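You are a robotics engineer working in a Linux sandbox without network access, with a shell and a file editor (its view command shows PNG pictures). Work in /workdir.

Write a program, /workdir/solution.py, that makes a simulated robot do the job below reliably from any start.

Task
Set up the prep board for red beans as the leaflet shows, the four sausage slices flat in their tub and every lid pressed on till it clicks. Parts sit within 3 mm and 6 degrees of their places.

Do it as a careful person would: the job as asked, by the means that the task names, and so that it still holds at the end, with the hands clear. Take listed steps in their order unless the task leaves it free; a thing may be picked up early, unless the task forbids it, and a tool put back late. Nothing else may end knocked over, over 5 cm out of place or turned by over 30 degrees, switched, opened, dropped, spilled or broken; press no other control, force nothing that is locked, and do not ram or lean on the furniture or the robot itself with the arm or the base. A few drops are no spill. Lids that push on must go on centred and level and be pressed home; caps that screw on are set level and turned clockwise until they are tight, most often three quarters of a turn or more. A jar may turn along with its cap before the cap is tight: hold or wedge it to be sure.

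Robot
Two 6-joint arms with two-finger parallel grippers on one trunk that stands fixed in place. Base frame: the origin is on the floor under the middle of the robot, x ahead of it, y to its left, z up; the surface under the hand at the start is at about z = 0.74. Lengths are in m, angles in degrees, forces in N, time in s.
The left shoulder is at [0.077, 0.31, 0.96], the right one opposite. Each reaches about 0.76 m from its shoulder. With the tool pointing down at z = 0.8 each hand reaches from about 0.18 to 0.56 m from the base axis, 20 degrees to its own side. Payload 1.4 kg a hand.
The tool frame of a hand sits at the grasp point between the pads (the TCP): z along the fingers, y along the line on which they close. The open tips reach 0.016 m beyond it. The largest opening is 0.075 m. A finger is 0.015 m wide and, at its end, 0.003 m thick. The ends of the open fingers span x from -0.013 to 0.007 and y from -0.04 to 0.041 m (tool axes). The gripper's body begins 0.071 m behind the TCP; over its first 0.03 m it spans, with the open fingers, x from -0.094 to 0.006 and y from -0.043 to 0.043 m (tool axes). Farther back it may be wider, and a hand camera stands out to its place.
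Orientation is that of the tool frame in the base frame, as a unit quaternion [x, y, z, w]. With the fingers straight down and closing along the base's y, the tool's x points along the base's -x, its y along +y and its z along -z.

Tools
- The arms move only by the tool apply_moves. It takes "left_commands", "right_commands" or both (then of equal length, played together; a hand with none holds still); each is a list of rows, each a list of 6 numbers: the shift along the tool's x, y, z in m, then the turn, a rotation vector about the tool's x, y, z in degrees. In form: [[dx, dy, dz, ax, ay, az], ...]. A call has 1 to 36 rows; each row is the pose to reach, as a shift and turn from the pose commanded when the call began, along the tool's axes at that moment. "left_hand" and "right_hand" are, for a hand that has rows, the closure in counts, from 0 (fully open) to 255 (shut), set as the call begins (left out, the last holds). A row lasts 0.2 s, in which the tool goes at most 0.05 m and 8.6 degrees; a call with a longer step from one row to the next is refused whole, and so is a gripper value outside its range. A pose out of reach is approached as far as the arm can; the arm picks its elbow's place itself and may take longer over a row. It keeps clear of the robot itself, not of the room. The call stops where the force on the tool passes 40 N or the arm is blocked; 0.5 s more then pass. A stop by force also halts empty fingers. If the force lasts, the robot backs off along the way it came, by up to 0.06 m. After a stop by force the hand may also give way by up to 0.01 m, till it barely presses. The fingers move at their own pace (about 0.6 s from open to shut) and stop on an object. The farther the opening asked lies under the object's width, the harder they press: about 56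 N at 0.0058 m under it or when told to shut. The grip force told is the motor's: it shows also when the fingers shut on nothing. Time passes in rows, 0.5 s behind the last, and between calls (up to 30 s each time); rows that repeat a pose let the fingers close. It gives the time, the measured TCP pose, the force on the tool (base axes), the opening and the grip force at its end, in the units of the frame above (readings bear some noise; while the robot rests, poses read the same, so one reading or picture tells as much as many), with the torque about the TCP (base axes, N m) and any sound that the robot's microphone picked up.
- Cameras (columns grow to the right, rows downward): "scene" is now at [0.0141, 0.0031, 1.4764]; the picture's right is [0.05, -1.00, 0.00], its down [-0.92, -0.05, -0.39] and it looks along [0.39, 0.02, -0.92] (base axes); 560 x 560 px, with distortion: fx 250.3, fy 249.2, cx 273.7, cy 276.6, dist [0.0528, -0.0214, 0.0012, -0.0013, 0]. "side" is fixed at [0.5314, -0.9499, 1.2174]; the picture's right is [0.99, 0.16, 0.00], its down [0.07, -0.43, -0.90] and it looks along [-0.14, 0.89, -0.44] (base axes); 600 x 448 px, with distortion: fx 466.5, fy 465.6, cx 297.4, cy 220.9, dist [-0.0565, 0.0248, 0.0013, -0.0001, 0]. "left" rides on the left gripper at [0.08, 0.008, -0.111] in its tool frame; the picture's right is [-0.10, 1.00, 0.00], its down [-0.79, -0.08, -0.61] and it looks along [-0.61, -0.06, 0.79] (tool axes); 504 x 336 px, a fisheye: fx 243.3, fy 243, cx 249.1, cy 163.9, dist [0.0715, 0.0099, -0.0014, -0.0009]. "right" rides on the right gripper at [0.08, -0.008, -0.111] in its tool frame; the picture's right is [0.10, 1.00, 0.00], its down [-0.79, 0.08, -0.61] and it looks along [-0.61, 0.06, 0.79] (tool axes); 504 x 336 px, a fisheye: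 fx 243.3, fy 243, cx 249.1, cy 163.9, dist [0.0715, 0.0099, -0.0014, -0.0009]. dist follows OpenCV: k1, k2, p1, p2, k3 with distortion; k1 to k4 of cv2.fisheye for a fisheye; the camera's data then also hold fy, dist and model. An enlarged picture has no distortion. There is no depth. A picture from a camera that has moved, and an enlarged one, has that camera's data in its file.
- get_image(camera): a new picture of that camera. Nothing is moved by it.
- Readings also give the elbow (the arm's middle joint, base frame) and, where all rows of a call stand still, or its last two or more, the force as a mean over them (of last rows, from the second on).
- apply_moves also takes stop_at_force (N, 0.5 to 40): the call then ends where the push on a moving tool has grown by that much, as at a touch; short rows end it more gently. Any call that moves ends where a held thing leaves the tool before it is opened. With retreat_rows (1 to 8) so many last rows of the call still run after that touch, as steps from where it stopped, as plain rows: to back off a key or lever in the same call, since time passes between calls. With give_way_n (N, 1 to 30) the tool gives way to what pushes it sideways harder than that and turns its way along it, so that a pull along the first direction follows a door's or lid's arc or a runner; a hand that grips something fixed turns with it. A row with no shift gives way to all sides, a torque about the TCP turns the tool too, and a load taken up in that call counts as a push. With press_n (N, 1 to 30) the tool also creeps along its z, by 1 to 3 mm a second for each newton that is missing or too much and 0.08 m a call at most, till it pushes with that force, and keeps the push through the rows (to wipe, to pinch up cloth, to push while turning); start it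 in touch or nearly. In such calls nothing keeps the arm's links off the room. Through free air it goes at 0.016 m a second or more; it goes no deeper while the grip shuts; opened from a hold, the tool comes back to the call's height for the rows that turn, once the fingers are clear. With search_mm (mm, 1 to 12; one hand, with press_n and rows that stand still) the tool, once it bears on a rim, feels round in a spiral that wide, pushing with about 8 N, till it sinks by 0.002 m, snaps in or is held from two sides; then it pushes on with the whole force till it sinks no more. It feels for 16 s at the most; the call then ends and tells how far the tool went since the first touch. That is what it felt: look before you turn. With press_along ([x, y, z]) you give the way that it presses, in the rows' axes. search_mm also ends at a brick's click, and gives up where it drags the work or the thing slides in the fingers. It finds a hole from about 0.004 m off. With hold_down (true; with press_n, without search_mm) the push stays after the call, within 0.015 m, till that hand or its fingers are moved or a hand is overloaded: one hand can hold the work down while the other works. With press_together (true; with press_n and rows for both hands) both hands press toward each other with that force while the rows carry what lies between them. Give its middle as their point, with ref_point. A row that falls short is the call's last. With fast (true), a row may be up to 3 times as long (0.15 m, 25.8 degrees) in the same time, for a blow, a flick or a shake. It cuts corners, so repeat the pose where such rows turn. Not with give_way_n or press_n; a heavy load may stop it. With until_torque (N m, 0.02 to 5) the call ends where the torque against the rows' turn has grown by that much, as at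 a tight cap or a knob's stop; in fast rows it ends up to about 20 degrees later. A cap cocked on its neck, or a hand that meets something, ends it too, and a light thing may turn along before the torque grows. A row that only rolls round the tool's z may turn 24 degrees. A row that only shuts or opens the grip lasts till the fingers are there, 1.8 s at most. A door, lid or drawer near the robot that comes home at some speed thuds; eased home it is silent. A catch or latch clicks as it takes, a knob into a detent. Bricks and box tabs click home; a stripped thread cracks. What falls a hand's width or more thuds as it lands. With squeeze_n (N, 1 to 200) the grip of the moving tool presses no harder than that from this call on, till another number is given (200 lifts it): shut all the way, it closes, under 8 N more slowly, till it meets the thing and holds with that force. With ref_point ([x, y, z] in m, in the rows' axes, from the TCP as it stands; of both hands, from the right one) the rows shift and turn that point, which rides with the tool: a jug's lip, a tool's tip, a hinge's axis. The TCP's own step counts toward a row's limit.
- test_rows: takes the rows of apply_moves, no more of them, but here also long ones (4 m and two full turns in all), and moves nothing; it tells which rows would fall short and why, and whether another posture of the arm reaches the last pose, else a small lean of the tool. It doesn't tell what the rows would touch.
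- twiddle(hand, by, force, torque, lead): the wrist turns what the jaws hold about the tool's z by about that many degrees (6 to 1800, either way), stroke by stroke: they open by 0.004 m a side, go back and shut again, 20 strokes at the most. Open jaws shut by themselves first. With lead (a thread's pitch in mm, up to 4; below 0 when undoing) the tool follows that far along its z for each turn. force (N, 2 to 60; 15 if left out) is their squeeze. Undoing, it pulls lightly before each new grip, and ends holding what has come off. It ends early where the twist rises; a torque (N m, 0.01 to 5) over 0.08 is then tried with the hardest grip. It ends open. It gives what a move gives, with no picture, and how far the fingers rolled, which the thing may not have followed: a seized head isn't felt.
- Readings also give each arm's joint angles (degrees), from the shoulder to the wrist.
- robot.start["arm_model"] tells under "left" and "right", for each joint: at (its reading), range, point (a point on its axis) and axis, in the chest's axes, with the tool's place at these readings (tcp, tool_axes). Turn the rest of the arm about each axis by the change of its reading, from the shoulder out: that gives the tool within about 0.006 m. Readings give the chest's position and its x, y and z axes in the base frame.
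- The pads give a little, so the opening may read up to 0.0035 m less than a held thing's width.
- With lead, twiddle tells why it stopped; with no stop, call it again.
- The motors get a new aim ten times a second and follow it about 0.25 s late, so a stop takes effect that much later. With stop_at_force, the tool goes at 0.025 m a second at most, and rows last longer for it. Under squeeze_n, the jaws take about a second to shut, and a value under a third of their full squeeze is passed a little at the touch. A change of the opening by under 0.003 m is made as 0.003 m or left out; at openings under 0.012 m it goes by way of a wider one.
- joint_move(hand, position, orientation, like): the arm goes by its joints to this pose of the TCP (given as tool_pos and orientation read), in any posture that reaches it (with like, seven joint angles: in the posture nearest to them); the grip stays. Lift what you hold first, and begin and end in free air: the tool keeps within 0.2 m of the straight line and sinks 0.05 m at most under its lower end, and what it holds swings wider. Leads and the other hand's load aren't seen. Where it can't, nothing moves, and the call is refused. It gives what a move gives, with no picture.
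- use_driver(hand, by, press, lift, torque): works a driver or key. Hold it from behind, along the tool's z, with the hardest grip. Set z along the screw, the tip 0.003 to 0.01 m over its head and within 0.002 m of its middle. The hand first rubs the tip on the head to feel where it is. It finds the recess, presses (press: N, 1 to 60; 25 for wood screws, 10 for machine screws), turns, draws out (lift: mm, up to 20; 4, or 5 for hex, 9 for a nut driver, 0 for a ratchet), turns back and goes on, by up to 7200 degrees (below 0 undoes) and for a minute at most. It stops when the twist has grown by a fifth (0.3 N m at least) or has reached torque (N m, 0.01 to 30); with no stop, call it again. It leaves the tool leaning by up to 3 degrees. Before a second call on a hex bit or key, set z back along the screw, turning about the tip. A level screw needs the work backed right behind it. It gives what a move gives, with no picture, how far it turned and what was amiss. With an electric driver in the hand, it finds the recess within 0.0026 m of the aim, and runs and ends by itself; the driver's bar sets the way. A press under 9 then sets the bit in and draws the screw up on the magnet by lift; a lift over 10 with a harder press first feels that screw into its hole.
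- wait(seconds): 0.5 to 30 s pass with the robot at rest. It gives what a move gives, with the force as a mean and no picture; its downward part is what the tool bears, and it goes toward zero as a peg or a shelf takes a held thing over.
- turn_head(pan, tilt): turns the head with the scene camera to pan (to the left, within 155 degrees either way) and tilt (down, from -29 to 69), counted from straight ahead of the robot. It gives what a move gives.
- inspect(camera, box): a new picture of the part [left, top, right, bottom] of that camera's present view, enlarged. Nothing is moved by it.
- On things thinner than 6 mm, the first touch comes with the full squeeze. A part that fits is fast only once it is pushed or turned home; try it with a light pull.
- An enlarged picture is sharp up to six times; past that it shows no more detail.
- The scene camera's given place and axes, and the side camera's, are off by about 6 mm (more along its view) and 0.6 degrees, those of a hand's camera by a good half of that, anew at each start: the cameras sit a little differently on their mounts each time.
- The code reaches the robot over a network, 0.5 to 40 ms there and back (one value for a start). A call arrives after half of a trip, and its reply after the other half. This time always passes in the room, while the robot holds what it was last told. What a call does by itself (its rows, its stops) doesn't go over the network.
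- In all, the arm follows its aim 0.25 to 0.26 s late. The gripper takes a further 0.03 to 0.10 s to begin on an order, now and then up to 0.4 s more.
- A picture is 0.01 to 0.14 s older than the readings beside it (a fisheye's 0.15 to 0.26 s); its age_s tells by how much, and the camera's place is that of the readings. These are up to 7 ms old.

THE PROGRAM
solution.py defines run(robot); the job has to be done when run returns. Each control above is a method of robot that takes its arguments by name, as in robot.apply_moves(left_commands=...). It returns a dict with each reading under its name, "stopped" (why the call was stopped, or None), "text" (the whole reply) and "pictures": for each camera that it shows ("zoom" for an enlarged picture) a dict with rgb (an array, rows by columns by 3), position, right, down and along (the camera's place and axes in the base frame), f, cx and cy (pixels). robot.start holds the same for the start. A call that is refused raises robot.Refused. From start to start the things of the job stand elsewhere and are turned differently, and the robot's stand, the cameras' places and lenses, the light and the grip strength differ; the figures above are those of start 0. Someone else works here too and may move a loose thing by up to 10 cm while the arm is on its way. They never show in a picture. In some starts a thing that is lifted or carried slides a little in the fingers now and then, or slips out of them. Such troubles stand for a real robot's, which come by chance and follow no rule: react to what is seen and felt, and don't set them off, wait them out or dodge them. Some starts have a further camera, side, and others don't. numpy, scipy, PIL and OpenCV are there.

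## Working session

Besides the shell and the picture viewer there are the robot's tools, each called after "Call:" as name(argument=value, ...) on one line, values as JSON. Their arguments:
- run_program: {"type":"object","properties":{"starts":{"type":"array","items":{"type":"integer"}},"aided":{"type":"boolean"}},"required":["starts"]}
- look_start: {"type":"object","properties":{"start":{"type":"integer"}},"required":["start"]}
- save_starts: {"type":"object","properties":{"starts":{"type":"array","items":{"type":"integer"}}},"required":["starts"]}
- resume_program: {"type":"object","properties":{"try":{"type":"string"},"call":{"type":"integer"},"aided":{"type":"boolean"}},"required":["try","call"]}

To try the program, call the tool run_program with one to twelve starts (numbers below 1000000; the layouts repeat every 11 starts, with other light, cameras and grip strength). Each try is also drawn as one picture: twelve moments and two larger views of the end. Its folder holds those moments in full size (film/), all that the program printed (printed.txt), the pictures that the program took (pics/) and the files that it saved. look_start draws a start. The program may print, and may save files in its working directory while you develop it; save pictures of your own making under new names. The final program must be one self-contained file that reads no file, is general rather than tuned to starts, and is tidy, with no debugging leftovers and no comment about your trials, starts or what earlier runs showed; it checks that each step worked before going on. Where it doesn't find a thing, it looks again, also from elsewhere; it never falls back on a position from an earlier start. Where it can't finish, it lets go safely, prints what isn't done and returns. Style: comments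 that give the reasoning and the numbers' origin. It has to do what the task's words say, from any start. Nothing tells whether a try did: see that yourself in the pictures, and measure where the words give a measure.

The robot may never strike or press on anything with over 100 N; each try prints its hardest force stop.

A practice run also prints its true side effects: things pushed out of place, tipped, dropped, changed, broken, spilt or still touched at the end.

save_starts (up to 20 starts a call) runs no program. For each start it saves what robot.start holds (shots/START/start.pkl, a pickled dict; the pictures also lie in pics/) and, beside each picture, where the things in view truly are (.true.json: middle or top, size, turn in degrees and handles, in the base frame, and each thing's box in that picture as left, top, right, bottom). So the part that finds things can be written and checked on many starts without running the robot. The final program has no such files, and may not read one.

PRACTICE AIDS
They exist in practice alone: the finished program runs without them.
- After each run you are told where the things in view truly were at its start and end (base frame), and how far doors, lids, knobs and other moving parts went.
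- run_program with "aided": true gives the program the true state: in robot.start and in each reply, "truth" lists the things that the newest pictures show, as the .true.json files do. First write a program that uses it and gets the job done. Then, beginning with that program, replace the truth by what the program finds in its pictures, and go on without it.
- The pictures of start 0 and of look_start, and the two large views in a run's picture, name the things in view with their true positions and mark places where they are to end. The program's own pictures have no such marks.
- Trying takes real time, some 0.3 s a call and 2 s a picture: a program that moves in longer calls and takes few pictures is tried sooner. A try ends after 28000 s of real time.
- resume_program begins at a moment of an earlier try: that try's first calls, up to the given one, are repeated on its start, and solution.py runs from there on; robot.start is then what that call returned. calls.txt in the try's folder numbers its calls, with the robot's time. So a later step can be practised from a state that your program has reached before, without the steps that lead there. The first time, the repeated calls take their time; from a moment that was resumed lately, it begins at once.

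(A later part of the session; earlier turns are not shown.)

```bash
cd /workdir; cat src/s3_arm.py src/s6_hand.py
```

```text
# ---------------------------------------------------------------------------
# The arms' build
# ---------------------------------------------------------------------------

SIDES = {'left': 1, 'right': -1}
# Link lengths from robot.start['arm_model'], turned back to the upright pose.
SHOULDER_OFFSET, UPPER_ARM, FOREARM, WRIST = 0.02, 0.264, np.array([-0.06, 0, 0.245]), 0.074
TOOL = np.array([0.044, 0, 0.1663])
# The joints' ranges less 2 degrees, in angles in which both arms are alike.
# The elbow is straight at 14 degrees; short of 24 it would be hard to steer.
JOINT_LOW = np.array([-146, -86, 24, -86, -86, -116]) * DEG
JOINT_HIGH = np.array([146, 116, 173, 86, 86, 116]) * DEG
JOINT_SPARE = np.array([2, 2, 6, 2, 2, 2]) * DEG
JOINT_AXES = (2, 1, 1, 1, 0, 2)
# N m per rad, from how far each joint yielded while the tool pressed on something.
JOINT_STIFFNESS = np.array([400, 400, 350, 22, 18, 10])
FULL_OPENING = 0.075
TIP = 0.016  # the fingertips reach that far beyond the TCP


def arm_base(side):
    return np.array([0.06, 0.3 * SIDES[side], 0.96])


def arm_frames(side, q):
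    """The frames of the six links, each at its joint, and the tool's."""
    steps = (((SHOULDER_OFFSET, 0, 0), rot_y), ((0, 0, UPPER_ARM), rot_y), (FOREARM, rot_y),
             ((0, 0, WRIST), rot_x), ((0, 0, 0), rot_z))
    frames = [Pose(arm_base(side), rot_z(q[0]))]
    for (offset, turn), angle in zip(steps, q[1:]):
        frames.append(frames[-1] @ Pose(offset, turn(angle)))
    return frames + [frames[-1] @ Pose(TOOL)]


def solve_arm(side, tool):
    """The joint angles (elbow up) that give this tool pose; if it is too far, the elbow is straight."""
    wrist = tool.p - tool.R @ TOOL - arm_base(side)
    heading = math.atan2(wrist[1], wrist[0])
    m = rot_z(-heading) @ tool.R
    pitch = math.atan2(m[0, 2], m[2, 2]) % (2 * math.pi)
    out = math.hypot(wrist[0], wrist[1]) - SHOULDER_OFFSET - WRIST * math.sin(pitch)
    up = wrist[2] - WRIST * math.cos(pitch)
    forearm = math.hypot(FOREARM[0], FOREARM[2])
    cosine = (out * out + up * up - UPPER_ARM ** 2 - forearm ** 2) / (2 * UPPER_ARM * forearm)
    cosine = max(-1.0, min(1.0, cosine))
    bend = math.acos(cosine)
    shoulder = math.atan2(out, up) - math.atan2(forearm * math.sin(bend), UPPER_ARM + forearm * cosine)
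    elbow = bend + math.atan2(-FOREARM[0], FOREARM[2])
    return np.array([heading, shoulder, elbow, pitch - shoulder - elbow,
                     -math.asin(max(-1.0, min(1.0, m[1, 2]))), math.atan2(m[1, 0], m[1, 1])])


def tool_axes(heading, tilt):
    """Fingers down and closing level, then tipped by tilt toward heading, away from the camera."""
    return rot_z(heading) @ rot_y(math.pi - tilt)


@functools.cache
def camera_mount(side):
    """The hand camera's nominal pose in the tool frame."""
    s = SIDES[side]
    axes = np.array([[-0.0974 * s, 0.9952, 0], [-0.7871, -0.077 * s, -0.612],
                     [-0.6091, -0.0596 * s, 0.7908]]).T
    return Pose((0.0803, 0.008 * s, -0.111), Rotation.from_matrix(axes).as_matrix())


# A finger as two convex pieces, by corners (x, thickness, z) in the tool frame.
FINGER_PIECES = (
    ((0.007, 0.003, TIP), (-0.008, 0.003, TIP), (-0.05, 0.012, -0.024),
     (-0.05, 0.021, -0.07), (0.007, 0.021, -0.07), (0.007, 0.021, -0.055)),
    ((-0.05, 0.012, -0.024), (-0.097, 0.021, -0.04), (-0.097, 0.021, -0.056), (-0.05, 0.021, -0.07)),
)


def hide_gripper(view, tool, opening, margin):
    """Masks the hand in its own camera's picture."""
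    pieces = [[(x, y, z) for x in (0.009, -0.095) for y in (-0.045, 0.045) for z in (-0.062, -0.09)]]
    for sign in (1, -1):
        for piece in FINGER_PIECES:
            pieces.append([(x, sign * (opening / 2 + dy), z)
                           for x, thickness, z in piece for dy in (0, thickness)])
    for piece in pieces:
        view.hide(tool.world(piece), margin * view.focal[0])


class Fingers:
    """The fingers' outline as their own camera sees it, measured in its pictures:
    the inner face's far edge (x, z) and the front face's outer edge (thickness, z)."""

    kind = 'fingers'
    INNER = ((0.007, 0.0161), (-0.0042, 0.0161), (-0.015, 0.0043), (-0.025, -0.0106))
    OUTER = ((0.0025, 0.016), (0.00715, -0.0105), (0.0128, -0.024))
    TONE = (-1.1, 0, 0)

    def __init__(self, opening):
        self.pose, self.opening = Pose(), opening

    def edges(self, eye):
        parts = []
        for sign in (1, -1):
            inner = [np.array([x, sign * self.opening / 2, z]) for x, z in self.INNER]
            outer = [np.array([0.007, sign * (self.opening / 2 + t), z]) for t, z in self.OUTER]
            for corners, outward in ((inner, (-0.3, 0, 1)), (outer, (0, sign, 0))):
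                for a, b in zip(corners, corners[1:]):
                    parts.append(Edges(line(a, b, 10, 0.12), unit(b - a), outward, self.TONE))
        return Edges.join(parts).placed(self.pose)


def weight_torques(frames):
    """About what torque (N m) the arm's weight puts on its second to fifth joint."""
    masses = ((1.2, (frames[1].p + frames[2].p) / 2), (1.0, (frames[2].p + frames[3].p) / 2),
              (0.45, frames[4].p), (1.0, frames[5].world([0.003, 0, 0.055])))
    torques = []
    for joint, axis in ((1, 1), (2, 1), (3, 1), (4, 0)):
        lever = sum(mass * (centre - frames[joint].p) for mass, centre in masses[joint - 1:])
        torques.append(9.81 * (lever[0] * frames[joint].R[1, axis] - lever[1] * frames[joint].R[0, axis]))
    return np.array(torques)


class Calibration:
    """Where an arm's hand truly is when it is read at some pose.

    A Kalman filter learns it from the hand camera's views of the things. Its state:
    six joint offsets, four joints' flex under weight (rad per N m), the shift and
    tilt of the arm's base, and a rest that holds only near the last view."""

    OFFSET, FLEX, BASE, REST = slice(0, 6), slice(6, 10), slice(10, 15), slice(15, 21)
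    SIGMAS = np.r_[[2.5 * DEG] * 6, 0.001, 0.002, 0.01, 0.01, [0.008] * 3, [0.5 * DEG] * 2,
                   [0.0015] * 3, [0.3 * DEG] * 3]

    def __init__(self, side):
        self.side = side
        self.state = np.zeros(len(self.SIGMAS))
        self.doubt = np.diag(self.SIGMAS ** 2)
        self.last_view = Pose()

    def nearness(self, tool):
        step = self.last_view.step_to(tool)
        return math.exp(-(norm(step[:3]) / 0.25) ** 2 - (norm(step[3:]) / (60 * DEG)) ** 2)

    def joint_errors(self, q, state):
        return state[self.OFFSET] + np.r_[0, state[self.FLEX] * weight_torques(arm_frames(self.side, q)), 0]

    def base_error(self, state):
        base = Pose(arm_base(self.side))
        return base.nudged(np.r_[state[self.BASE], 0]) @ base.inverse()

    def true_pose(self, reading, state=None):
        state = self.state if state is None else state
        q = solve_arm(self.side, reading)
        tool = self.base_error(state) @ arm_frames(self.side, q + self.joint_errors(q, state))[-1]
        return tool.nudged(state[self.REST] * self.nearness(tool))

    def joints_for(self, tool):
        """The joint readings at which the hand truly is at this pose."""
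        bare = tool.nudged(-self.state[self.REST] * self.nearness(tool))
        q = solve_arm(self.side, self.base_error(self.state).inverse() @ bare)
        return q - self.joint_errors(q, self.state), q

    def reaching(self, tool, slack=0.0):
        """The same, or None if the pose is out of reach. A slack of 1 takes the joints to their very ends."""
        read, true = self.joints_for(tool)
        low, high = JOINT_LOW - slack * JOINT_SPARE, JOINT_HIGH + slack * JOINT_SPARE
        return read if (read > low).all() and (read < high).all() and true[2] > low[2] - 3 * DEG else None

    def expect(self, reading, mount):
        """The camera's pose and its covariance for a new view."""
        tool = self.true_pose(reading)
        # Some of the rest is renewed at every view, since repeated views err alike.
        keep = np.ones(len(self.state))
        keep[self.REST] = min(self.nearness(tool), 0.85)
        self.state[self.REST] *= self.nearness(tool)
        self.doubt = self.doubt * np.outer(keep, keep) + np.diag((1 - keep ** 2) * self.SIGMAS ** 2)
        self.last_view = tool
        self.expected = self.true_pose(reading) @ mount
        self.jacobian = np.array([self.expected.step_to(self.true_pose(reading, self.state + step) @ mount)
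                                  for step in 1e-5 * np.eye(len(self.state))]).T / 1e-5
        return self.expected, self.jacobian @ self.doubt @ self.jacobian.T

    def learn(self, reading, mount, camera, camera_doubt):
        """Takes over the pose and covariance that a fit has made of the expected ones."""
        before = self.jacobian @ self.doubt @ self.jacobian.T
        gain = self.doubt @ self.jacobian.T @ np.linalg.inv(before)
        for _ in range(3):
            self.state += gain @ (self.true_pose(reading) @ mount).step_to(camera)
            self.last_view = self.true_pose(reading)
        self.doubt = self.doubt + gain @ (camera_doubt - before) @ gain.T


# ---------------------------------------------------------------------------
# Driving an arm
# ---------------------------------------------------------------------------

# Steps per row of 0.2 s; apply_moves allows 0.05 m and 8.6 degrees.
BRISK, GENTLE, CREEP = 0.035, 0.01, 0.003
ROW_TURN = 7 * DEG
MOST_ROWS = 36


class Trouble(Exception):
    """A step has not gone as planned."""


class Hand:
    """One arm with its gripper and camera. All poses given to it are true ones."""

    def __init__(self, robot, side):
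        self.robot, self.side = robot, side
        self.calibration = Calibration(side)
        self.mount, self.mount_doubt = camera_mount(side), spread(0.003, 0.35 * DEG)
        self.held, self.in_hand, self.suspected = None, None, None
        self.clicks = 0
        self.read(robot.start)
        self.command = self.reading

    def read(self, reply):
        side = self.side
        self.reply = reply
        self.reading = Pose(reply[f'{side}_tool_pos'], Rotation.from_quat(reply[f'{side}_orientation']).as_matrix())
        self.opening = reply[f'{side}_width']
        self.force = np.array(reply.get(f'{side}_mean force', reply[f'{side}_contact_force']))
        self.clicks += any(word in str(reply.get('heard')) for word in ('snap', 'click'))

    @property
    def pose(self):
        return self.calibration.true_pose(self.reading)

    @property
    def load(self):
        """Points on what the hand holds, in the tool frame."""
        if not self.held:
            return np.zeros((0, 3))
        return Part(self.held.kind, self.held.colour, self.in_hand).hull()

    @property
    def business_end(self):
        """The held part's foot, or else the fingertips, in the tool frame."""
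        return self.in_hand.p if self.held else np.array([0, 0, TIP])

    def command_for(self, pose, push=(0, 0, 0)):
        """The command that brings the tool to a pose, where it pushes with the force push.

        The joints yield, the wrist's above all, so that a deeper aim alone would also push
        sideways. Each joint is aimed off by just what it will yield to that force."""
        q = self.calibration.joints_for(pose)[0]
        frames = arm_frames(self.side, q)
        tip = frames[-1].world(self.business_end)
        levers = np.array([np.cross(frame.R[:, axis], tip - frame.p) for frame, axis in zip(frames, JOINT_AXES)])
        q = np.clip(q + levers @ push / JOINT_STIFFNESS, JOINT_LOW - JOINT_SPARE, JOINT_HIGH + JOINT_SPARE)
        return arm_frames(self.side, q)[-1]

    def send(self, commands, opening=None, pace=BRISK, rest=2, lag=math.inf, **options):
        """Goes through commanded poses in straight lines, at most pace a row, and stays for rest rows.

        With stop_at_force it returns whether it touched something. Any other stop is
        trouble, and so is ending over lag short of the command."""
        poses = [self.command]
        for end in commands:
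            start = poses[-1]
            step = start.step_to(end)
            count = math.ceil(max(norm(step[:3]) / pace, norm(step[3:]) / ROW_TURN, 1e-9))
            poses += [start.toward(end, (i + 1) / count) for i in range(count)]
        poses = poses[1:] + poses[-1:] * rest
        if opening is not None:
            options[f'{self.side}_hand'] = int(round(255 * (1 - opening / FULL_OPENING)))
        for first in range(0, len(poses), MOST_ROWS):
            batch = poses[first:first + MOST_ROWS]
            steps = [self.command.inverse() @ pose for pose in batch]
            rows = [[*step.p, *np.degrees(rotvec(step.R))] for step in steps]
            self.read(self.robot.apply_moves(**{f'{self.side}_commands': rows}, **options))
            reason = self.reply['stopped']
            if reason:
                # The reply tells where a stop has left the robot's command.
                way = [a.toward(b, share) for a, b in zip([self.command] + batch, batch)
                       for share in np.linspace(0, 1, 21)]
                self.command = self.reading if 'the measured one' in reason else min(way, key=self.distance)
                if 'as much as was asked' in reason:
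                    return True
                raise Trouble(f'the {self.side} hand {reason.split(";")[0]}')
            self.command = batch[-1]
            if self.distance(self.command) > lag:
                # A row out of reach is the call's last, and the reply doesn't tell.
                self.command = min(batch, key=self.distance)
                raise Trouble(f'the {self.side} hand falls short')
        return False

    def distance(self, command):
        return norm(command.step_to(self.reading) * (1, 1, 1, 0.1, 0.1, 0.1))

    def follow(self, poses, pace=BRISK, **options):
        return self.send([self.command_for(pose) for pose in poses], pace=pace, lag=0.022, **options)

    def arrive(self, route, opening):
        """Follows a route through free air, and waits till the camera can take a sharp picture."""
        # A picture is up to 0.26 s old, so the soft wrist has to be at rest well before it.
        self.follow(route, rest=5, opening=opening)
        # Its weight holds the hand up to 6 mm off; any more, and the command on record is wrong.
        if norm(self.reading.p - self.command.p) > 0.009:
            self.command = Pose(self.reading.p, self.command.R)
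            self.follow(route[-1:], rest=5)

    def settle(self, pose, tolerance, pace=GENTLE, **options):
        """Goes to a pose close by, or till it meets something; returns how far above the pose it ends.

        Friction and weight hold the arm a little off its command. Rows count from that
        command, so shifting it on record leads all later ones on. An ever smaller part
        of the miss will do; with all of it, the sticking joints would hunt."""
        miss = pose.world(self.business_end) - self.pose.world(self.business_end)
        for share in (0.6, 0.5, 0.3, 0.3, 0):
            touched = self.follow([pose], pace, **options)
            before, miss = miss, pose.world(self.business_end) - self.pose.world(self.business_end)
            if touched:
                # Friction alone can feel like a touch, but then the hand gets farther next time.
                if norm(miss) < 0.0045 or norm(miss - before) < 0.002:
                    break
            elif norm(miss * (1, 1, 0.5)) < tolerance:
                break
            else:
                self.command = self.command.shifted(-share * np.clip(miss, -0.005, 0.005))
        return -miss[2]

    def lower(self, pose, force):
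        """Lowers the held part till it stands; returns how far above pose that is."""
        return self.settle(pose.shifted(-0.0015 * UP), math.inf, CREEP, stop_at_force=force) - 0.0015

    def press(self, touch, most):
        """Pushes straight down ever harder from the pose touch, till a click is heard or the force is most."""
        free, clicks = self.force, self.clicks
        push, felt, way = np.zeros(3), np.zeros(3), [self.command_for(touch)]
        for _ in range(14):
            push -= np.r_[np.clip(-0.5 * felt[:2], -2, 2), min(5.0, most + 1 - felt[2])]
            way.append(self.command_for(touch, push))
            self.send(way[-1:], pace=0.005, rest=3)
            felt = self.force - free
            slid = norm(self.pose.world(self.business_end) - touch.world(self.business_end)) > 0.018
            if slid or self.clicks > clicks or max(felt[2], self.force[2] - 3) > most:
                break
        self.send(way[::-1])

    def stroke(self, poses, force):
        """Rests the fingertips on something with this force and draws it along through the poses."""
        self.send([self.command_for(poses[0], -force * UP)], pace=CREEP)
        self.send([self.command_for(pose, -force * UP) for pose in poses[1:]], pace=0.004)
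        self.send([self.command_for(poses[-1].shifted(UP * 0.005))], pace=0.005)

    def carrying(self, axes, foot):
        """The tool pose, with about these axes, at which the held part stands upright at foot."""
        level = swing(axes @ self.in_hand.R[:, 2], UP) @ axes
        return Pose(foot - level @ self.in_hand.p, level)

    def grip(self, opening, rows=4, **options):
        """Moves the fingers and waits till they stand still, since they may begin late."""
        self.send([], opening, rest=rows, **options)
        for _ in range(4):
            before = self.opening
            if abs(before - opening) < 0.003:
                return
            self.send([])
            if abs(self.opening - before) < 0.0008:
                return

    def has_lost_hold(self):
        return abs(self.opening - 2 * self.held.radius) > 0.008

    def picture(self, point=None, half=140):
        """The whole picture, or an enlarged one of half pixels round a point."""
        if point is None:
            picture = self.robot.get_image(camera=self.side)['pictures'][self.side]
        else:
            lens = View(self.robot.start['pictures'][self.side], self.pose @ self.mount)
            middle = np.clip(lens.project(point), half, lens.size - half)
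            box = [int(v) for v in np.r_[middle - half, middle + half]]
            picture = self.robot.inspect(camera=self.side, box=box)['pictures']['zoom']
        return View(picture)

    def see_fingers(self, view):
        """Refines the camera's place on the hand from the open fingers in a view."""
        view.pose = self.mount
        reach = 0.004 + 20 * math.sqrt(self.mount_doubt[0, 0])
        fit = Fit(view, {Fingers(self.opening): FIXED}, [], self.mount_doubt, reach)
        if fit.overall > 0.6:
            self.mount, self.mount_doubt = view.pose, fit.doubt[view] + spread(0.0002, 0)
        return fit.overall > 0.6

    def place_view(self, view, scene, point, boldness):
        """Fits the view's camera and the things in it to each other, and learns from that.

        Returns the fit, or None if the things aren't there as expected, or would put
        the camera over boldness standard deviations from where it should be."""
        view.pose, doubt = self.calibration.expect(self.reading, self.mount)
        tool = view.pose @ self.mount.inverse()
        hide_gripper(view, tool, self.opening, 0.012 + 4 * math.sqrt(self.mount_doubt[0, 0]))
        if self.held:
            self.held.pose = tool @ self.in_hand
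            view.hide(self.held.hull(0.002), 0)
        # So near, the hand's own shadow and the insides of things upset the expected contrasts.
        view.leniency = 0.4
        scene.anchor()
        others = [thing for thing in scene.things if thing is not self.held]
        things = [thing for thing in others if thing.kind != 'leaflet']
        before = [thing.pose for thing in things]
        blur = math.sqrt(np.trace(doubt[3:, 3:]) + (np.trace(doubt[:3, :3]) + 0.003 ** 2) / norm(point - view.pose.p) ** 2)
        fit = Fit(view, {thing: thing.doubt for thing in things}, others, doubt, min(2 * blur, 12 * DEG))
        shift = self.calibration.expected.step_to(view.pose)
        plausible = shift @ np.linalg.solve(doubt, shift) < boldness ** 2
        good = fit.overall > 0.45 and fit.points_on_edge >= 25 and plausible
        for thing, pose in zip(things, before):
            # From over 0.3 m off, the head has seen it better.
            if not good or fit.support[thing] < 0.4 or fit.seen[thing] < 0.2 or norm(pose.p - view.pose.p) > 0.3:
                thing.pose = pose
        if not good:
            return None
        self.calibration.learn(self.reading, self.mount, view.pose, fit.doubt[view])
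        return fit

    def see_held(self, view, scene):
        """Finds how the held part sits in the fingers; returns how much of its outline agrees.

        That is known to a millimetre, or else the part has slid. Edges behind it can
        feign a slide, so one is only suspected till a second view shows the same."""
        part, tool = self.held, view.pose @ self.mount.inverse()
        view.usable[:] = 1
        hide_gripper(view, tool, self.opening, 0.012)
        axes = np.kron(np.eye(2), tool.R)

        def attempt(slide, turn, reach):
            # The flat pads keep it centred and square; it can slide, and turn about their line.
            part.pose = tool @ self.in_hand
            doubt = spread((slide, min(slide, 0.001), slide), (0.4 * DEG, turn, 0.4 * DEG))
            fit = Fit(view, {part: axes @ doubt @ axes.T}, scene.things, FIXED, reach)
            return fit.support[part], tool.inverse() @ part.pose

        support, in_hand = attempt(0.001, 0.8 * DEG, 0)
        earlier, self.suspected = self.suspected, None
        if support < 0.7:
            slid = max(attempt(0.004, 5 * DEG, 2 * DEG), attempt(0.008, 12 * DEG, 5 * DEG), key=lambda pair: pair[0])
            if slid[0] > max(0.55, support + 0.15):
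                if earlier and (np.abs(earlier.step_to(slid[1])) < np.repeat((0.002, 3 * DEG), 3)).all():
                    support, in_hand = slid
                else:
                    self.suspected = slid[1]
        if support > 0.35 and not self.suspected:
            self.in_hand = in_hand
        part.pose = tool @ self.in_hand
        return support
```

```bash
cd /workdir; cat src/s5_plan.py
```

```text
# ---------------------------------------------------------------------------
# Planning
# ---------------------------------------------------------------------------

def bearing(side, point):
    """The direction and the distance of a point from the arm's upright axis."""
    offset = point - arm_base(side)
    return math.atan2(offset[1], offset[0]), math.hypot(offset[0], offset[1])


def sweep(side, start, end, step=0.035):
    """Poses on the way from start to end, swinging round the arm's axis. The hand
    turns about the vertical only, save for the change of its tilt, so what it holds stays upright."""
    ends = []
    for pose in (start, end):
        azimuth, distance = bearing(side, pose.p)
        heading = math.atan2(-pose.R[0, 1], pose.R[1, 1])
        ends.append((np.array([azimuth, distance, pose.p[2], wrap(heading - azimuth)]),
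                     Pose(R=rot_z(-heading) @ pose.R)))
    (a, tilt_a), (b, tilt_b) = ends
    change = b - a
    length = math.hypot(change[0] * max(a[1], b[1]), norm(change[1:3]))
    turn = math.hypot(change[0] + change[3], norm(tilt_a.step_to(tilt_b)))
    count = max(1, math.ceil(length / step), math.ceil(turn / (6.5 * DEG)))
    poses = []
    for share in np.arange(1, count + 1) / count:
        azimuth, distance, z, heading = a + share * change
        point = arm_base(side) * (1, 1, 0) + rot_z(azimuth) @ (distance, 0, z)
        poses.append(Pose(point, rot_z(azimuth + heading) @ tilt_a.toward(tilt_b, share).R))
    return poses


def joint_sweep(side, start, end):
    """Poses on the way from start to end with all joints turning evenly, which never leaves their ranges."""
    a, b = solve_arm(side, start), solve_arm(side, end)
    count = max(1, math.ceil(np.abs(b - a).max() / (4 * DEG)))
    return [arm_frames(side, a + (b - a) * (i + 1) / count)[-1] for i in range(count)]


def parked(side):
    """Hand raised to about the head's height, where it hides nothing of the table."""
    return Pose((0.42, 0.3 * SIDES[side], 1.31), tool_axes(0, 80 * DEG))


def finger_points():
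    """Points on the edges of a finger whose inner face lies at y = 0."""
    front = [(0.007, z) for z in (0.016, 0.01, 0.003, -0.004, -0.011, -0.018, -0.025, -0.034, -0.045, -0.057, -0.07)]
    back = [(0.001, 0.016), (-0.0045, 0.016), (-0.01, 0.01), (-0.015, 0.004), (-0.023, -0.003), (-0.032, -0.01),
            (-0.041, -0.017), (-0.05, -0.024), (-0.065, -0.029), (-0.08, -0.034), (-0.097, -0.04)]
    middle = [(-0.005, 0.0), (-0.01, -0.012), (-0.015, -0.028), (-0.03, -0.04), (-0.055, -0.05)]
    x, z = np.array(front + back + middle).T
    thickness = np.interp(-z, (-0.016, 0.0105, 0.024, 0.043), (0.0027, 0.0072, 0.013, 0.021))
    return np.r_[np.c_[x, 0 * x, z], np.c_[x, thickness, z]]


def body_balls(side):
    """Balls (x, y, z, radius) in the tool frame that cover the gripper's body, the
    wrist's motor, and the camera with its stalk. The camera's size was felt on the table."""
    mount = camera_mount(side)
    balls = [(x, y, -0.086, 0.018) for x in np.linspace(-0.082, -0.008, 4) for y in np.linspace(-0.042, 0.042, 4)]
    balls += [(-0.044, 0, -0.125, 0.045), (-0.11, 0, -0.17, 0.045)]
    balls += [(*mount.world([x, y, z]), 0.0) for x in (-0.014, 0, 0.014) for y in (-0.01, 0.01) for z in (0, -0.012, -0.024)]
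    balls += [(*point, 0.006) for point in line(mount.world([0, 0.003, -0.024]), (-0.02, 0, -0.17), 6, 0.1)]
    return np.array(balls)


FINGER_POINTS = finger_points()
BODY_BALLS = {side: body_balls(side) for side in SIDES}
LINK_RADIUS = 0.045


def box_distance(points, low, high):
    beyond = np.maximum(low - points, points - high)
    return norm(np.maximum(beyond, 0)) + np.minimum(beyond.max(-1), 0)


class Room:
    """The obstacles as they stand, without some of the parts, and with others also at their goals."""

    def __init__(self, scene, without=(), coming=()):
        self.scene = scene
        self.parts = [part for part in scene.parts if part not in without and part is not scene.plate]
        self.parts += [Part(part.kind, part.colour, Pose(scene.goal(part))) for part in coming]
        self.middles = np.array([part.middle for part in self.parts]).reshape(-1, 3)
        self.axes = np.array([part.pose.R[:, 2] for part in self.parts]).reshape(-1, 3)
        self.sizes = np.array([(part.radius, part.height / 2) for part in self.parts]).reshape(-1, 2)

    def to_parts(self, points):
        offsets = points[:, None] - self.middles
        along = np.einsum('npk,pk->np', offsets, self.axes)
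        out = np.sqrt(np.maximum(np.einsum('npk,npk->np', offsets, offsets) - along ** 2, 0)) - self.sizes[:, 0]
        up = np.abs(along) - self.sizes[:, 1]
        return np.where((out > 0) & (up > 0), np.hypot(out, up), np.maximum(out, up))

    def to_things(self, points):
        """Each point's distance from the nearest obstacle, the table and the plate aside."""
        scene = self.scene
        gaps = [self.to_parts(points).min(1, initial=1.0),
                box_distance(scene.board.pose.local(points), np.r_[-Board.HALF, -0.1], np.r_[Board.HALF, 0]),
                # The wall and the leaflet are known from the head only, so they get a wider berth.
                scene.wall - 0.012 - points[:, 1],
                # The platform that the arms stand on.
                box_distance(points, np.array([-1, -0.46, 0]), np.array([0.175, 0.46, 0.895]))]
        if scene.leaflet:
            gaps.append(box_distance(scene.leaflet.sheet.local(points), np.array([0, -Leaflet.HALF_WIDTH, -0.05]),
                                     np.array([0.1, Leaflet.HALF_WIDTH, Leaflet.LENGTH])) - 0.005)
        return np.min(gaps, 0)

    def table_room(self, spots):
        """How much bare table there is round each of these spots on it."""
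        gap, plate = self.to_things(spots + 0.007 * UP), self.scene.plate
        return gap if plate.pose is None else np.minimum(gap, norm(spots - plate.pose.p) - plate.radius)

    def above_ground(self, points):
        """Each point's height over the table, or over the plate, which is a shallow dish."""
        height, plate = points[:, 2] - TABLE_Z, self.scene.plate
        if plate.pose is None:
            return height
        out = norm((points - plate.pose.p)[:, :2]) - plate.radius
        return height - np.interp(out, (-0.022, -0.002, 0.003, 0.006), (PLATE_FLOOR, plate.height, plate.height, 0))

    def clearance(self, side, tool, q, opening, load=None):
        """The least room round the arm at this pose, the fingers' over the ground aside."""
        half = FINGER_POINTS + (0, opening / 2, 0)
        fingers = tool.world(np.r_[half, half * (1, -1, 1)] if load is None else np.r_[half, half * (1, -1, 1), load])
        frames = arm_frames(side, q)
        links = np.r_[line(frames[2].p, frames[3].p, 5, 0), [frames[4].p]]
        balls = np.r_[tool.world(BODY_BALLS[side][:, :3]), links]
        radii = np.r_[BODY_BALLS[side][:, 3], [LINK_RADIUS] * len(links)]
        gaps = self.to_things(np.r_[fingers, balls])
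        if self.above_ground(fingers).min() < 0:
            return -1.0
        # Only the fingers are seen beside what they might touch, so all else needs 2 mm more.
        return min(gaps[:len(fingers)].min(), (gaps[len(fingers):] - radii).min() - 0.002,
                   (self.above_ground(balls) - radii).min() + 0.001)


# How far under a part's top the fingertips take it. A slice's lower half stays
# free to go into its tub, which is too narrow for the fingers.
GRASP_DEPTH = {'tub': 0.02, 'jar': 0.02, 'lid': 0.01, 'slice': 0.0075}
TILTS = np.array([0, 10, -12, 18, 24, 29, 34, 38, 42, 46, 49, 52, 55, 58, 61, 64, 67]) * DEG
HEADINGS = np.arange(-120, 121, 10) * DEG
# Whatever travels keeps over this height, which clears a lidded tub on the board by 2 cm.
CRUISE_Z = TABLE_Z + 0.092


class Hold:
    """A way to hold an upright part: the hand's tilt, and how far the tips pass the part's axis."""

    def __init__(self, part, tilt, bite, depth=None):
        self.part, self.tilt, self.bite = part, tilt, bite
        self.depth = GRASP_DEPTH[part.kind] if depth is None else depth
        # Falling short of the axis is a last resort, for things at the very end of the reach.
        self.cost = (tilt / (45 * DEG)) ** 2 + 150 * max(0.0, 0.003 * math.sin(tilt) - bite)

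    def tool(self, foot, heading):
        """The tool's pose when the middle of the part's underside is at foot."""
        axes = tool_axes(heading, self.tilt)
        # The lowest point of the fingertips: their middle when upright, else a corner.
        tip = (0.0014 + 0.0056 * np.clip(self.tilt / (20 * DEG), -1, 1), 0, TIP)
        at = foot + rot_z(heading) @ (self.bite, 0, self.part.height - self.depth)
        return Pose(at - axes @ tip, axes)


def holds(part):
    found = []
    for tilt in TILTS:
        bites = [0.003 * math.sin(tilt)] + ([-0.002, -0.005] if tilt > 40 * DEG else [])
        found += [Hold(part, tilt, bite) for bite in bites]
    return found


def approach_opening(part):
    return min(FULL_OPENING, 2 * part.radius + 0.018)


def stance_cost(hand, tool, foot, room, opening):
    """What speaks against working on a part at foot from this tool pose; infinite if it can't be done."""
    q = hand.calibration.reaching(tool)
    if q is None or hand.calibration.reaching(tool.shifted(UP * 0.09)) is None:
        return math.inf
    gap = room.clearance(hand.side, tool, q, opening)
    if gap < 0.002:
        return math.inf
    # The fine corrections need some range left in each joint, above all in the elbow.
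    spare = np.minimum(q - JOINT_LOW, JOINT_HIGH - q) / (np.array([8, 8, 28, 8, 12, 12]) * DEG)
    cramped = np.maximum(1 - spare, 0) ** 2 @ (0.8, 0.8, 2.0, 0.8, 0.8, 0.8)
    eye = tool.world(camera_mount(hand.side).p)
    blind = room.to_parts(line(eye, foot, 12, 0.1)).min(initial=1.0) < 0.003
    return 0.004 / gap + cramped + 0.08 * (q[4] ** 2 + q[5] ** 2) + 0.6 * blind


def best_stance(hand, hold, foot, room, opening):
    """The cost and the heading of the best stance with this hold of a part at foot."""
    azimuth, distance = bearing(hand.side, foot)
    # No heading reaches farther than this.
    if distance > 0.56 + 0.22 * abs(math.sin(hold.tilt)):
        return math.inf, 0.0
    return min((stance_cost(hand, hold.tool(foot, azimuth + turn), foot, room, opening), azimuth + turn)
               for turn in HEADINGS)


def release_opening(part):
    return 2 * part.radius + 0.009


class Stance:
    """A hand with a hold and a heading for a part at some place, and what that costs."""

    def __init__(self, hand, hold, foot, room, opening):
        self.hand, self.hold, self.foot = hand, hold, foot
        cost, self.heading = best_stance(hand, hold, foot, room, opening)
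        self.cost = cost + hold.cost
        self.for_good = False

    def tool(self, foot):
        return self.hold.tool(foot, self.heading)


def by_cost(stances):
    return sorted((stance for stance in stances if stance.cost < math.inf), key=lambda stance: stance.cost)


def stances(hands, part, foot, room, opening):
    return by_cost(Stance(hand, hold, foot, room, opening) for hand in hands for hold in holds(part))


def free_spots(room, part):
    """Places on the table with a finger's room all round the part."""
    spots = table_grid(0.02, TABLE_Z, (0.26, 0.62), (-0.5, 0.5)).reshape(-1, 3)
    return spots[room.table_room(spots) > part.radius + 0.022]


def plan_stopover(picks, onward, room, part, away_from=None):
    """Where to set the part down so that one of the onward stances can take it from there.

    Returns the cost of the whole way and the stances for picking and setting down."""
    def strain(options, spots):
        # How far a hand reaches with ease grows with its tilt.
        return np.min([np.abs(norm((spots - arm_base(s.hand.side))[:, :2]) - 0.42 - 0.22 * math.sin(s.hold.tilt))
                       + 0.03 * (s.cost - options[0].cost) for s in options], 0)

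    best = (math.inf, None, None)
    spots = free_spots(room, part)
    if away_from is not None:
        spots = spots[norm(spots - away_from) > 0.13]
    order = np.argsort(np.maximum(strain(picks, spots), strain(onward, spots)))
    tried = []
    for spot in spots[order]:
        if len(tried) >= (12 if best[1] else 60):
            break
        if any(norm(spot - other) < 0.03 for other in tried):
            continue
        tried.append(spot)
        rest = min(s.cost + Stance(s.hand, s.hold, spot, room, approach_opening(part)).cost for s in onward)
        for pick in picks if rest < best[0] else ():
            put = Stance(pick.hand, pick.hold, spot, room, approach_opening(part))
            if pick.cost + put.cost + rest < best[0]:
                best = (pick.cost + put.cost + rest, pick, put)
    return best


def shortlist(options):
    """For each hand its best stance and two with ever more tilt, which reach farther."""
    chosen = []
    for option in options:
        same = [other.hold.tilt for other in chosen if other.hand is option.hand]
        if len(same) < 3 and all(option.hold.tilt > tilt + 9 * DEG for tilt in same):
            chosen.append(option)
    return chosen


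def plan_move(hands, scene, part):
    """The next move of a part toward its goal.

    Returns the stances for picking it and for setting it down, at the goal or at
    a stopover, or None if there is no way."""
    room = Room(scene, [part])
    picks = stances(hands, part, part.pose.p, room, approach_opening(part))
    puts = stances(hands, part, scene.goal(part), Room(scene, [part, scene.host(part)]), release_opening(part))
    if not picks or not puts:
        return None
    # A steep hand sees and presses better, so the last stance counts double.
    for put in puts:
        put.cost, put.for_good = 2 * put.cost, True
    ways = [(pick.cost + put.cost, pick, put) for pick in picks for put in puts
            if pick.hand is put.hand and (pick.hold.tilt, pick.hold.bite) == (put.hold.tilt, put.hold.bite)]
    # Every further grasp is a risk of its own.
    detour = 1.0
    if not ways or min(way[0] for way in ways) > picks[0].cost + puts[0].cost + 2 * detour:
        cost, pick, put = plan_stopover(shortlist(picks), shortlist(puts), room, part)
        ways.append((cost + detour, pick, put))
    cost, pick, put = min(ways, key=lambda way: way[0])
    if cost < math.inf:
        return pick, put
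    return plan_fetch(picks, room, part) if picks[0].hold.tilt > 20 * DEG else None


def plan_fetch(picks, room, part, away_from=None):
    """A move that brings the part to where a steep hand can take it."""
    steep = copy.copy(picks[0])
    steep.hold = Hold(part, 10 * DEG, 0.0)
    _, pick, put = plan_stopover(shortlist(picks), [steep], room, part, away_from)
    return pick and (pick, put)


def plan_rescue(hands, scene, coming):
    """A loose part that the coming one would shut in at its goal, and the move that fetches it first."""
    for part in scene.loose:
        if part is coming or norm(part.pose.p - scene.goal(coming)) > 0.24:
            continue
        now, then = (stances(hands, part, part.pose.p, room, approach_opening(part))
                     for room in (Room(scene, [part]), Room(scene, [part, coming], [coming])))
        if now and (not then or then[0].cost > now[0].cost + 1):
            move = plan_fetch(now, Room(scene, [part], scene.tubs + scene.lids), part)
            if move:
                return part, move
    return None


def plan_clearing(hands, scene, part):
    """A loose neighbour that keeps the hands from the part, and the move that sets it aside."""
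    for other in sorted(scene.loose, key=lambda other: norm(other.pose.p - part.pose.p))[1:4]:
        if stances(hands, part, part.pose.p, Room(scene, [part, other]), approach_opening(part)):
            room = Room(scene, [other])
            picks = stances(hands, other, other.pose.p, room, approach_opening(other))
            move = picks and plan_fetch(picks, room, other, part.pose.p)
            if move:
                return other, move
    return None


class Drag:
    """Drawing a flat part nearer with the shut fingertips on its top. The hand lies on its
    side for this: with its camera off the table it can tilt more, and so reaches farther."""

    def __init__(self, hand, axes, pull):
        self.hand, self.axes, self.pull = hand, axes, pull

    def tool(self, foot, height):
        # A little short of the middle, so that the part trails straight.
        return Pose(foot + UP * height + unit(self.pull) * 0.005 - self.axes @ (0, 0, TIP), self.axes)


def plan_drag(hands, scene, part, beyond):
    """The best way to draw a flat part toward the nearer arm if it is beyond this distance, or None."""
    hand = min(hands, key=lambda h: bearing(h.side, part.pose.p)[1])
    azimuth, distance = bearing(hand.side, part.pose.p)
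    room, best = Room(scene, [part]), (math.inf, None)
    if part.kind not in ('lid', 'slice') or distance < beyond:
        return None
    for veer in np.arange(-45, 46, 15) * DEG:
        # 0.65 m is within easy reach.
        lengths = np.arange(0.005, max(distance - 0.65, 0.03) / math.cos(veer), 0.005)
        way = part.pose.p - lengths[:, None] * rot_z(azimuth + veer)[:, 0]
        free = np.cumprod(room.table_room(way) > part.radius + 0.008).sum()
        if free < 3:
            continue
        for tilt, roll, turn in itertools.product((60, 55, 50), (90, -90), (0, 15, -15)):
            drag = Drag(hand, tool_axes(azimuth + turn * DEG, tilt * DEG) @ rot_z(roll * DEG), way[free - 1] - part.pose.p)
            cost = max(stance_cost(hand, drag.tool(foot, part.height), foot, room, 0.0)
                       for foot in line(part.pose.p, way[free - 1], 4, 0))
            cost += abs(veer) + 30 * max(0.0, bearing(hand.side, way[free - 1])[1] - 0.66)
            best = min(best, (cost, drag), key=lambda pair: pair[0])
    return best[1]


def cruising(side, tool, load):
    """The pose, raised till the hand and its load pass over everything on the table."""
    balls = BODY_BALLS[side]
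    points = np.r_[FINGER_POINTS + (0, 0.04, 0), FINGER_POINTS * (1, -1, 1) - (0, 0.04, 0), load]
    lowest = min(tool.world(points)[:, 2].min(), (tool.world(balls[:, :3])[:, 2] - balls[:, 3]).min())
    return tool.shifted(UP * max(0.0, CRUISE_Z - lowest))


def plan_route(hand, goal, room):
    """Poses from where the hand is to above goal: up, then across, if need be drawn in on the way."""
    side, load = hand.side, hand.load
    start, end = cruising(side, hand.pose, load), cruising(side, goal, load)
    direct = sweep(side, start, end)
    middle = direct[len(direct) // 2]
    azimuth, distance = bearing(side, middle.p)
    heading = math.atan2(-middle.R[0, 1], middle.R[1, 1])
    vias = [[]] + [[Pose(middle.p + rot_z(azimuth) @ (radius - distance, 0, rise), rot_z(turn) @ middle.R)]
                   for rise in (0, 0.05) for radius in (distance - 0.04, distance - 0.1, 0.42, 0.5)
                   for turn in (0, wrap(azimuth - heading))]
    # An empty hand may tilt as it likes.
    for via, way in itertools.product(vias, (sweep,) if hand.held else (sweep, joint_sweep)):
        stops = [start] + via + [end]
        poses = [cruising(side, pose, load) for a, b in zip(stops, stops[1:]) for pose in way(side, a, b)]
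        joints = [hand.calibration.reaching(pose, 1.0) for pose in poses]
        if all(q is not None for q in joints):
            gaps = [room.clearance(side, pose, q, FULL_OPENING, load) for pose, q in zip(poses, joints)]
            if min(gaps) >= min(0.008, gaps[0], gaps[-1]):
                return [start] + poses
    return None
```

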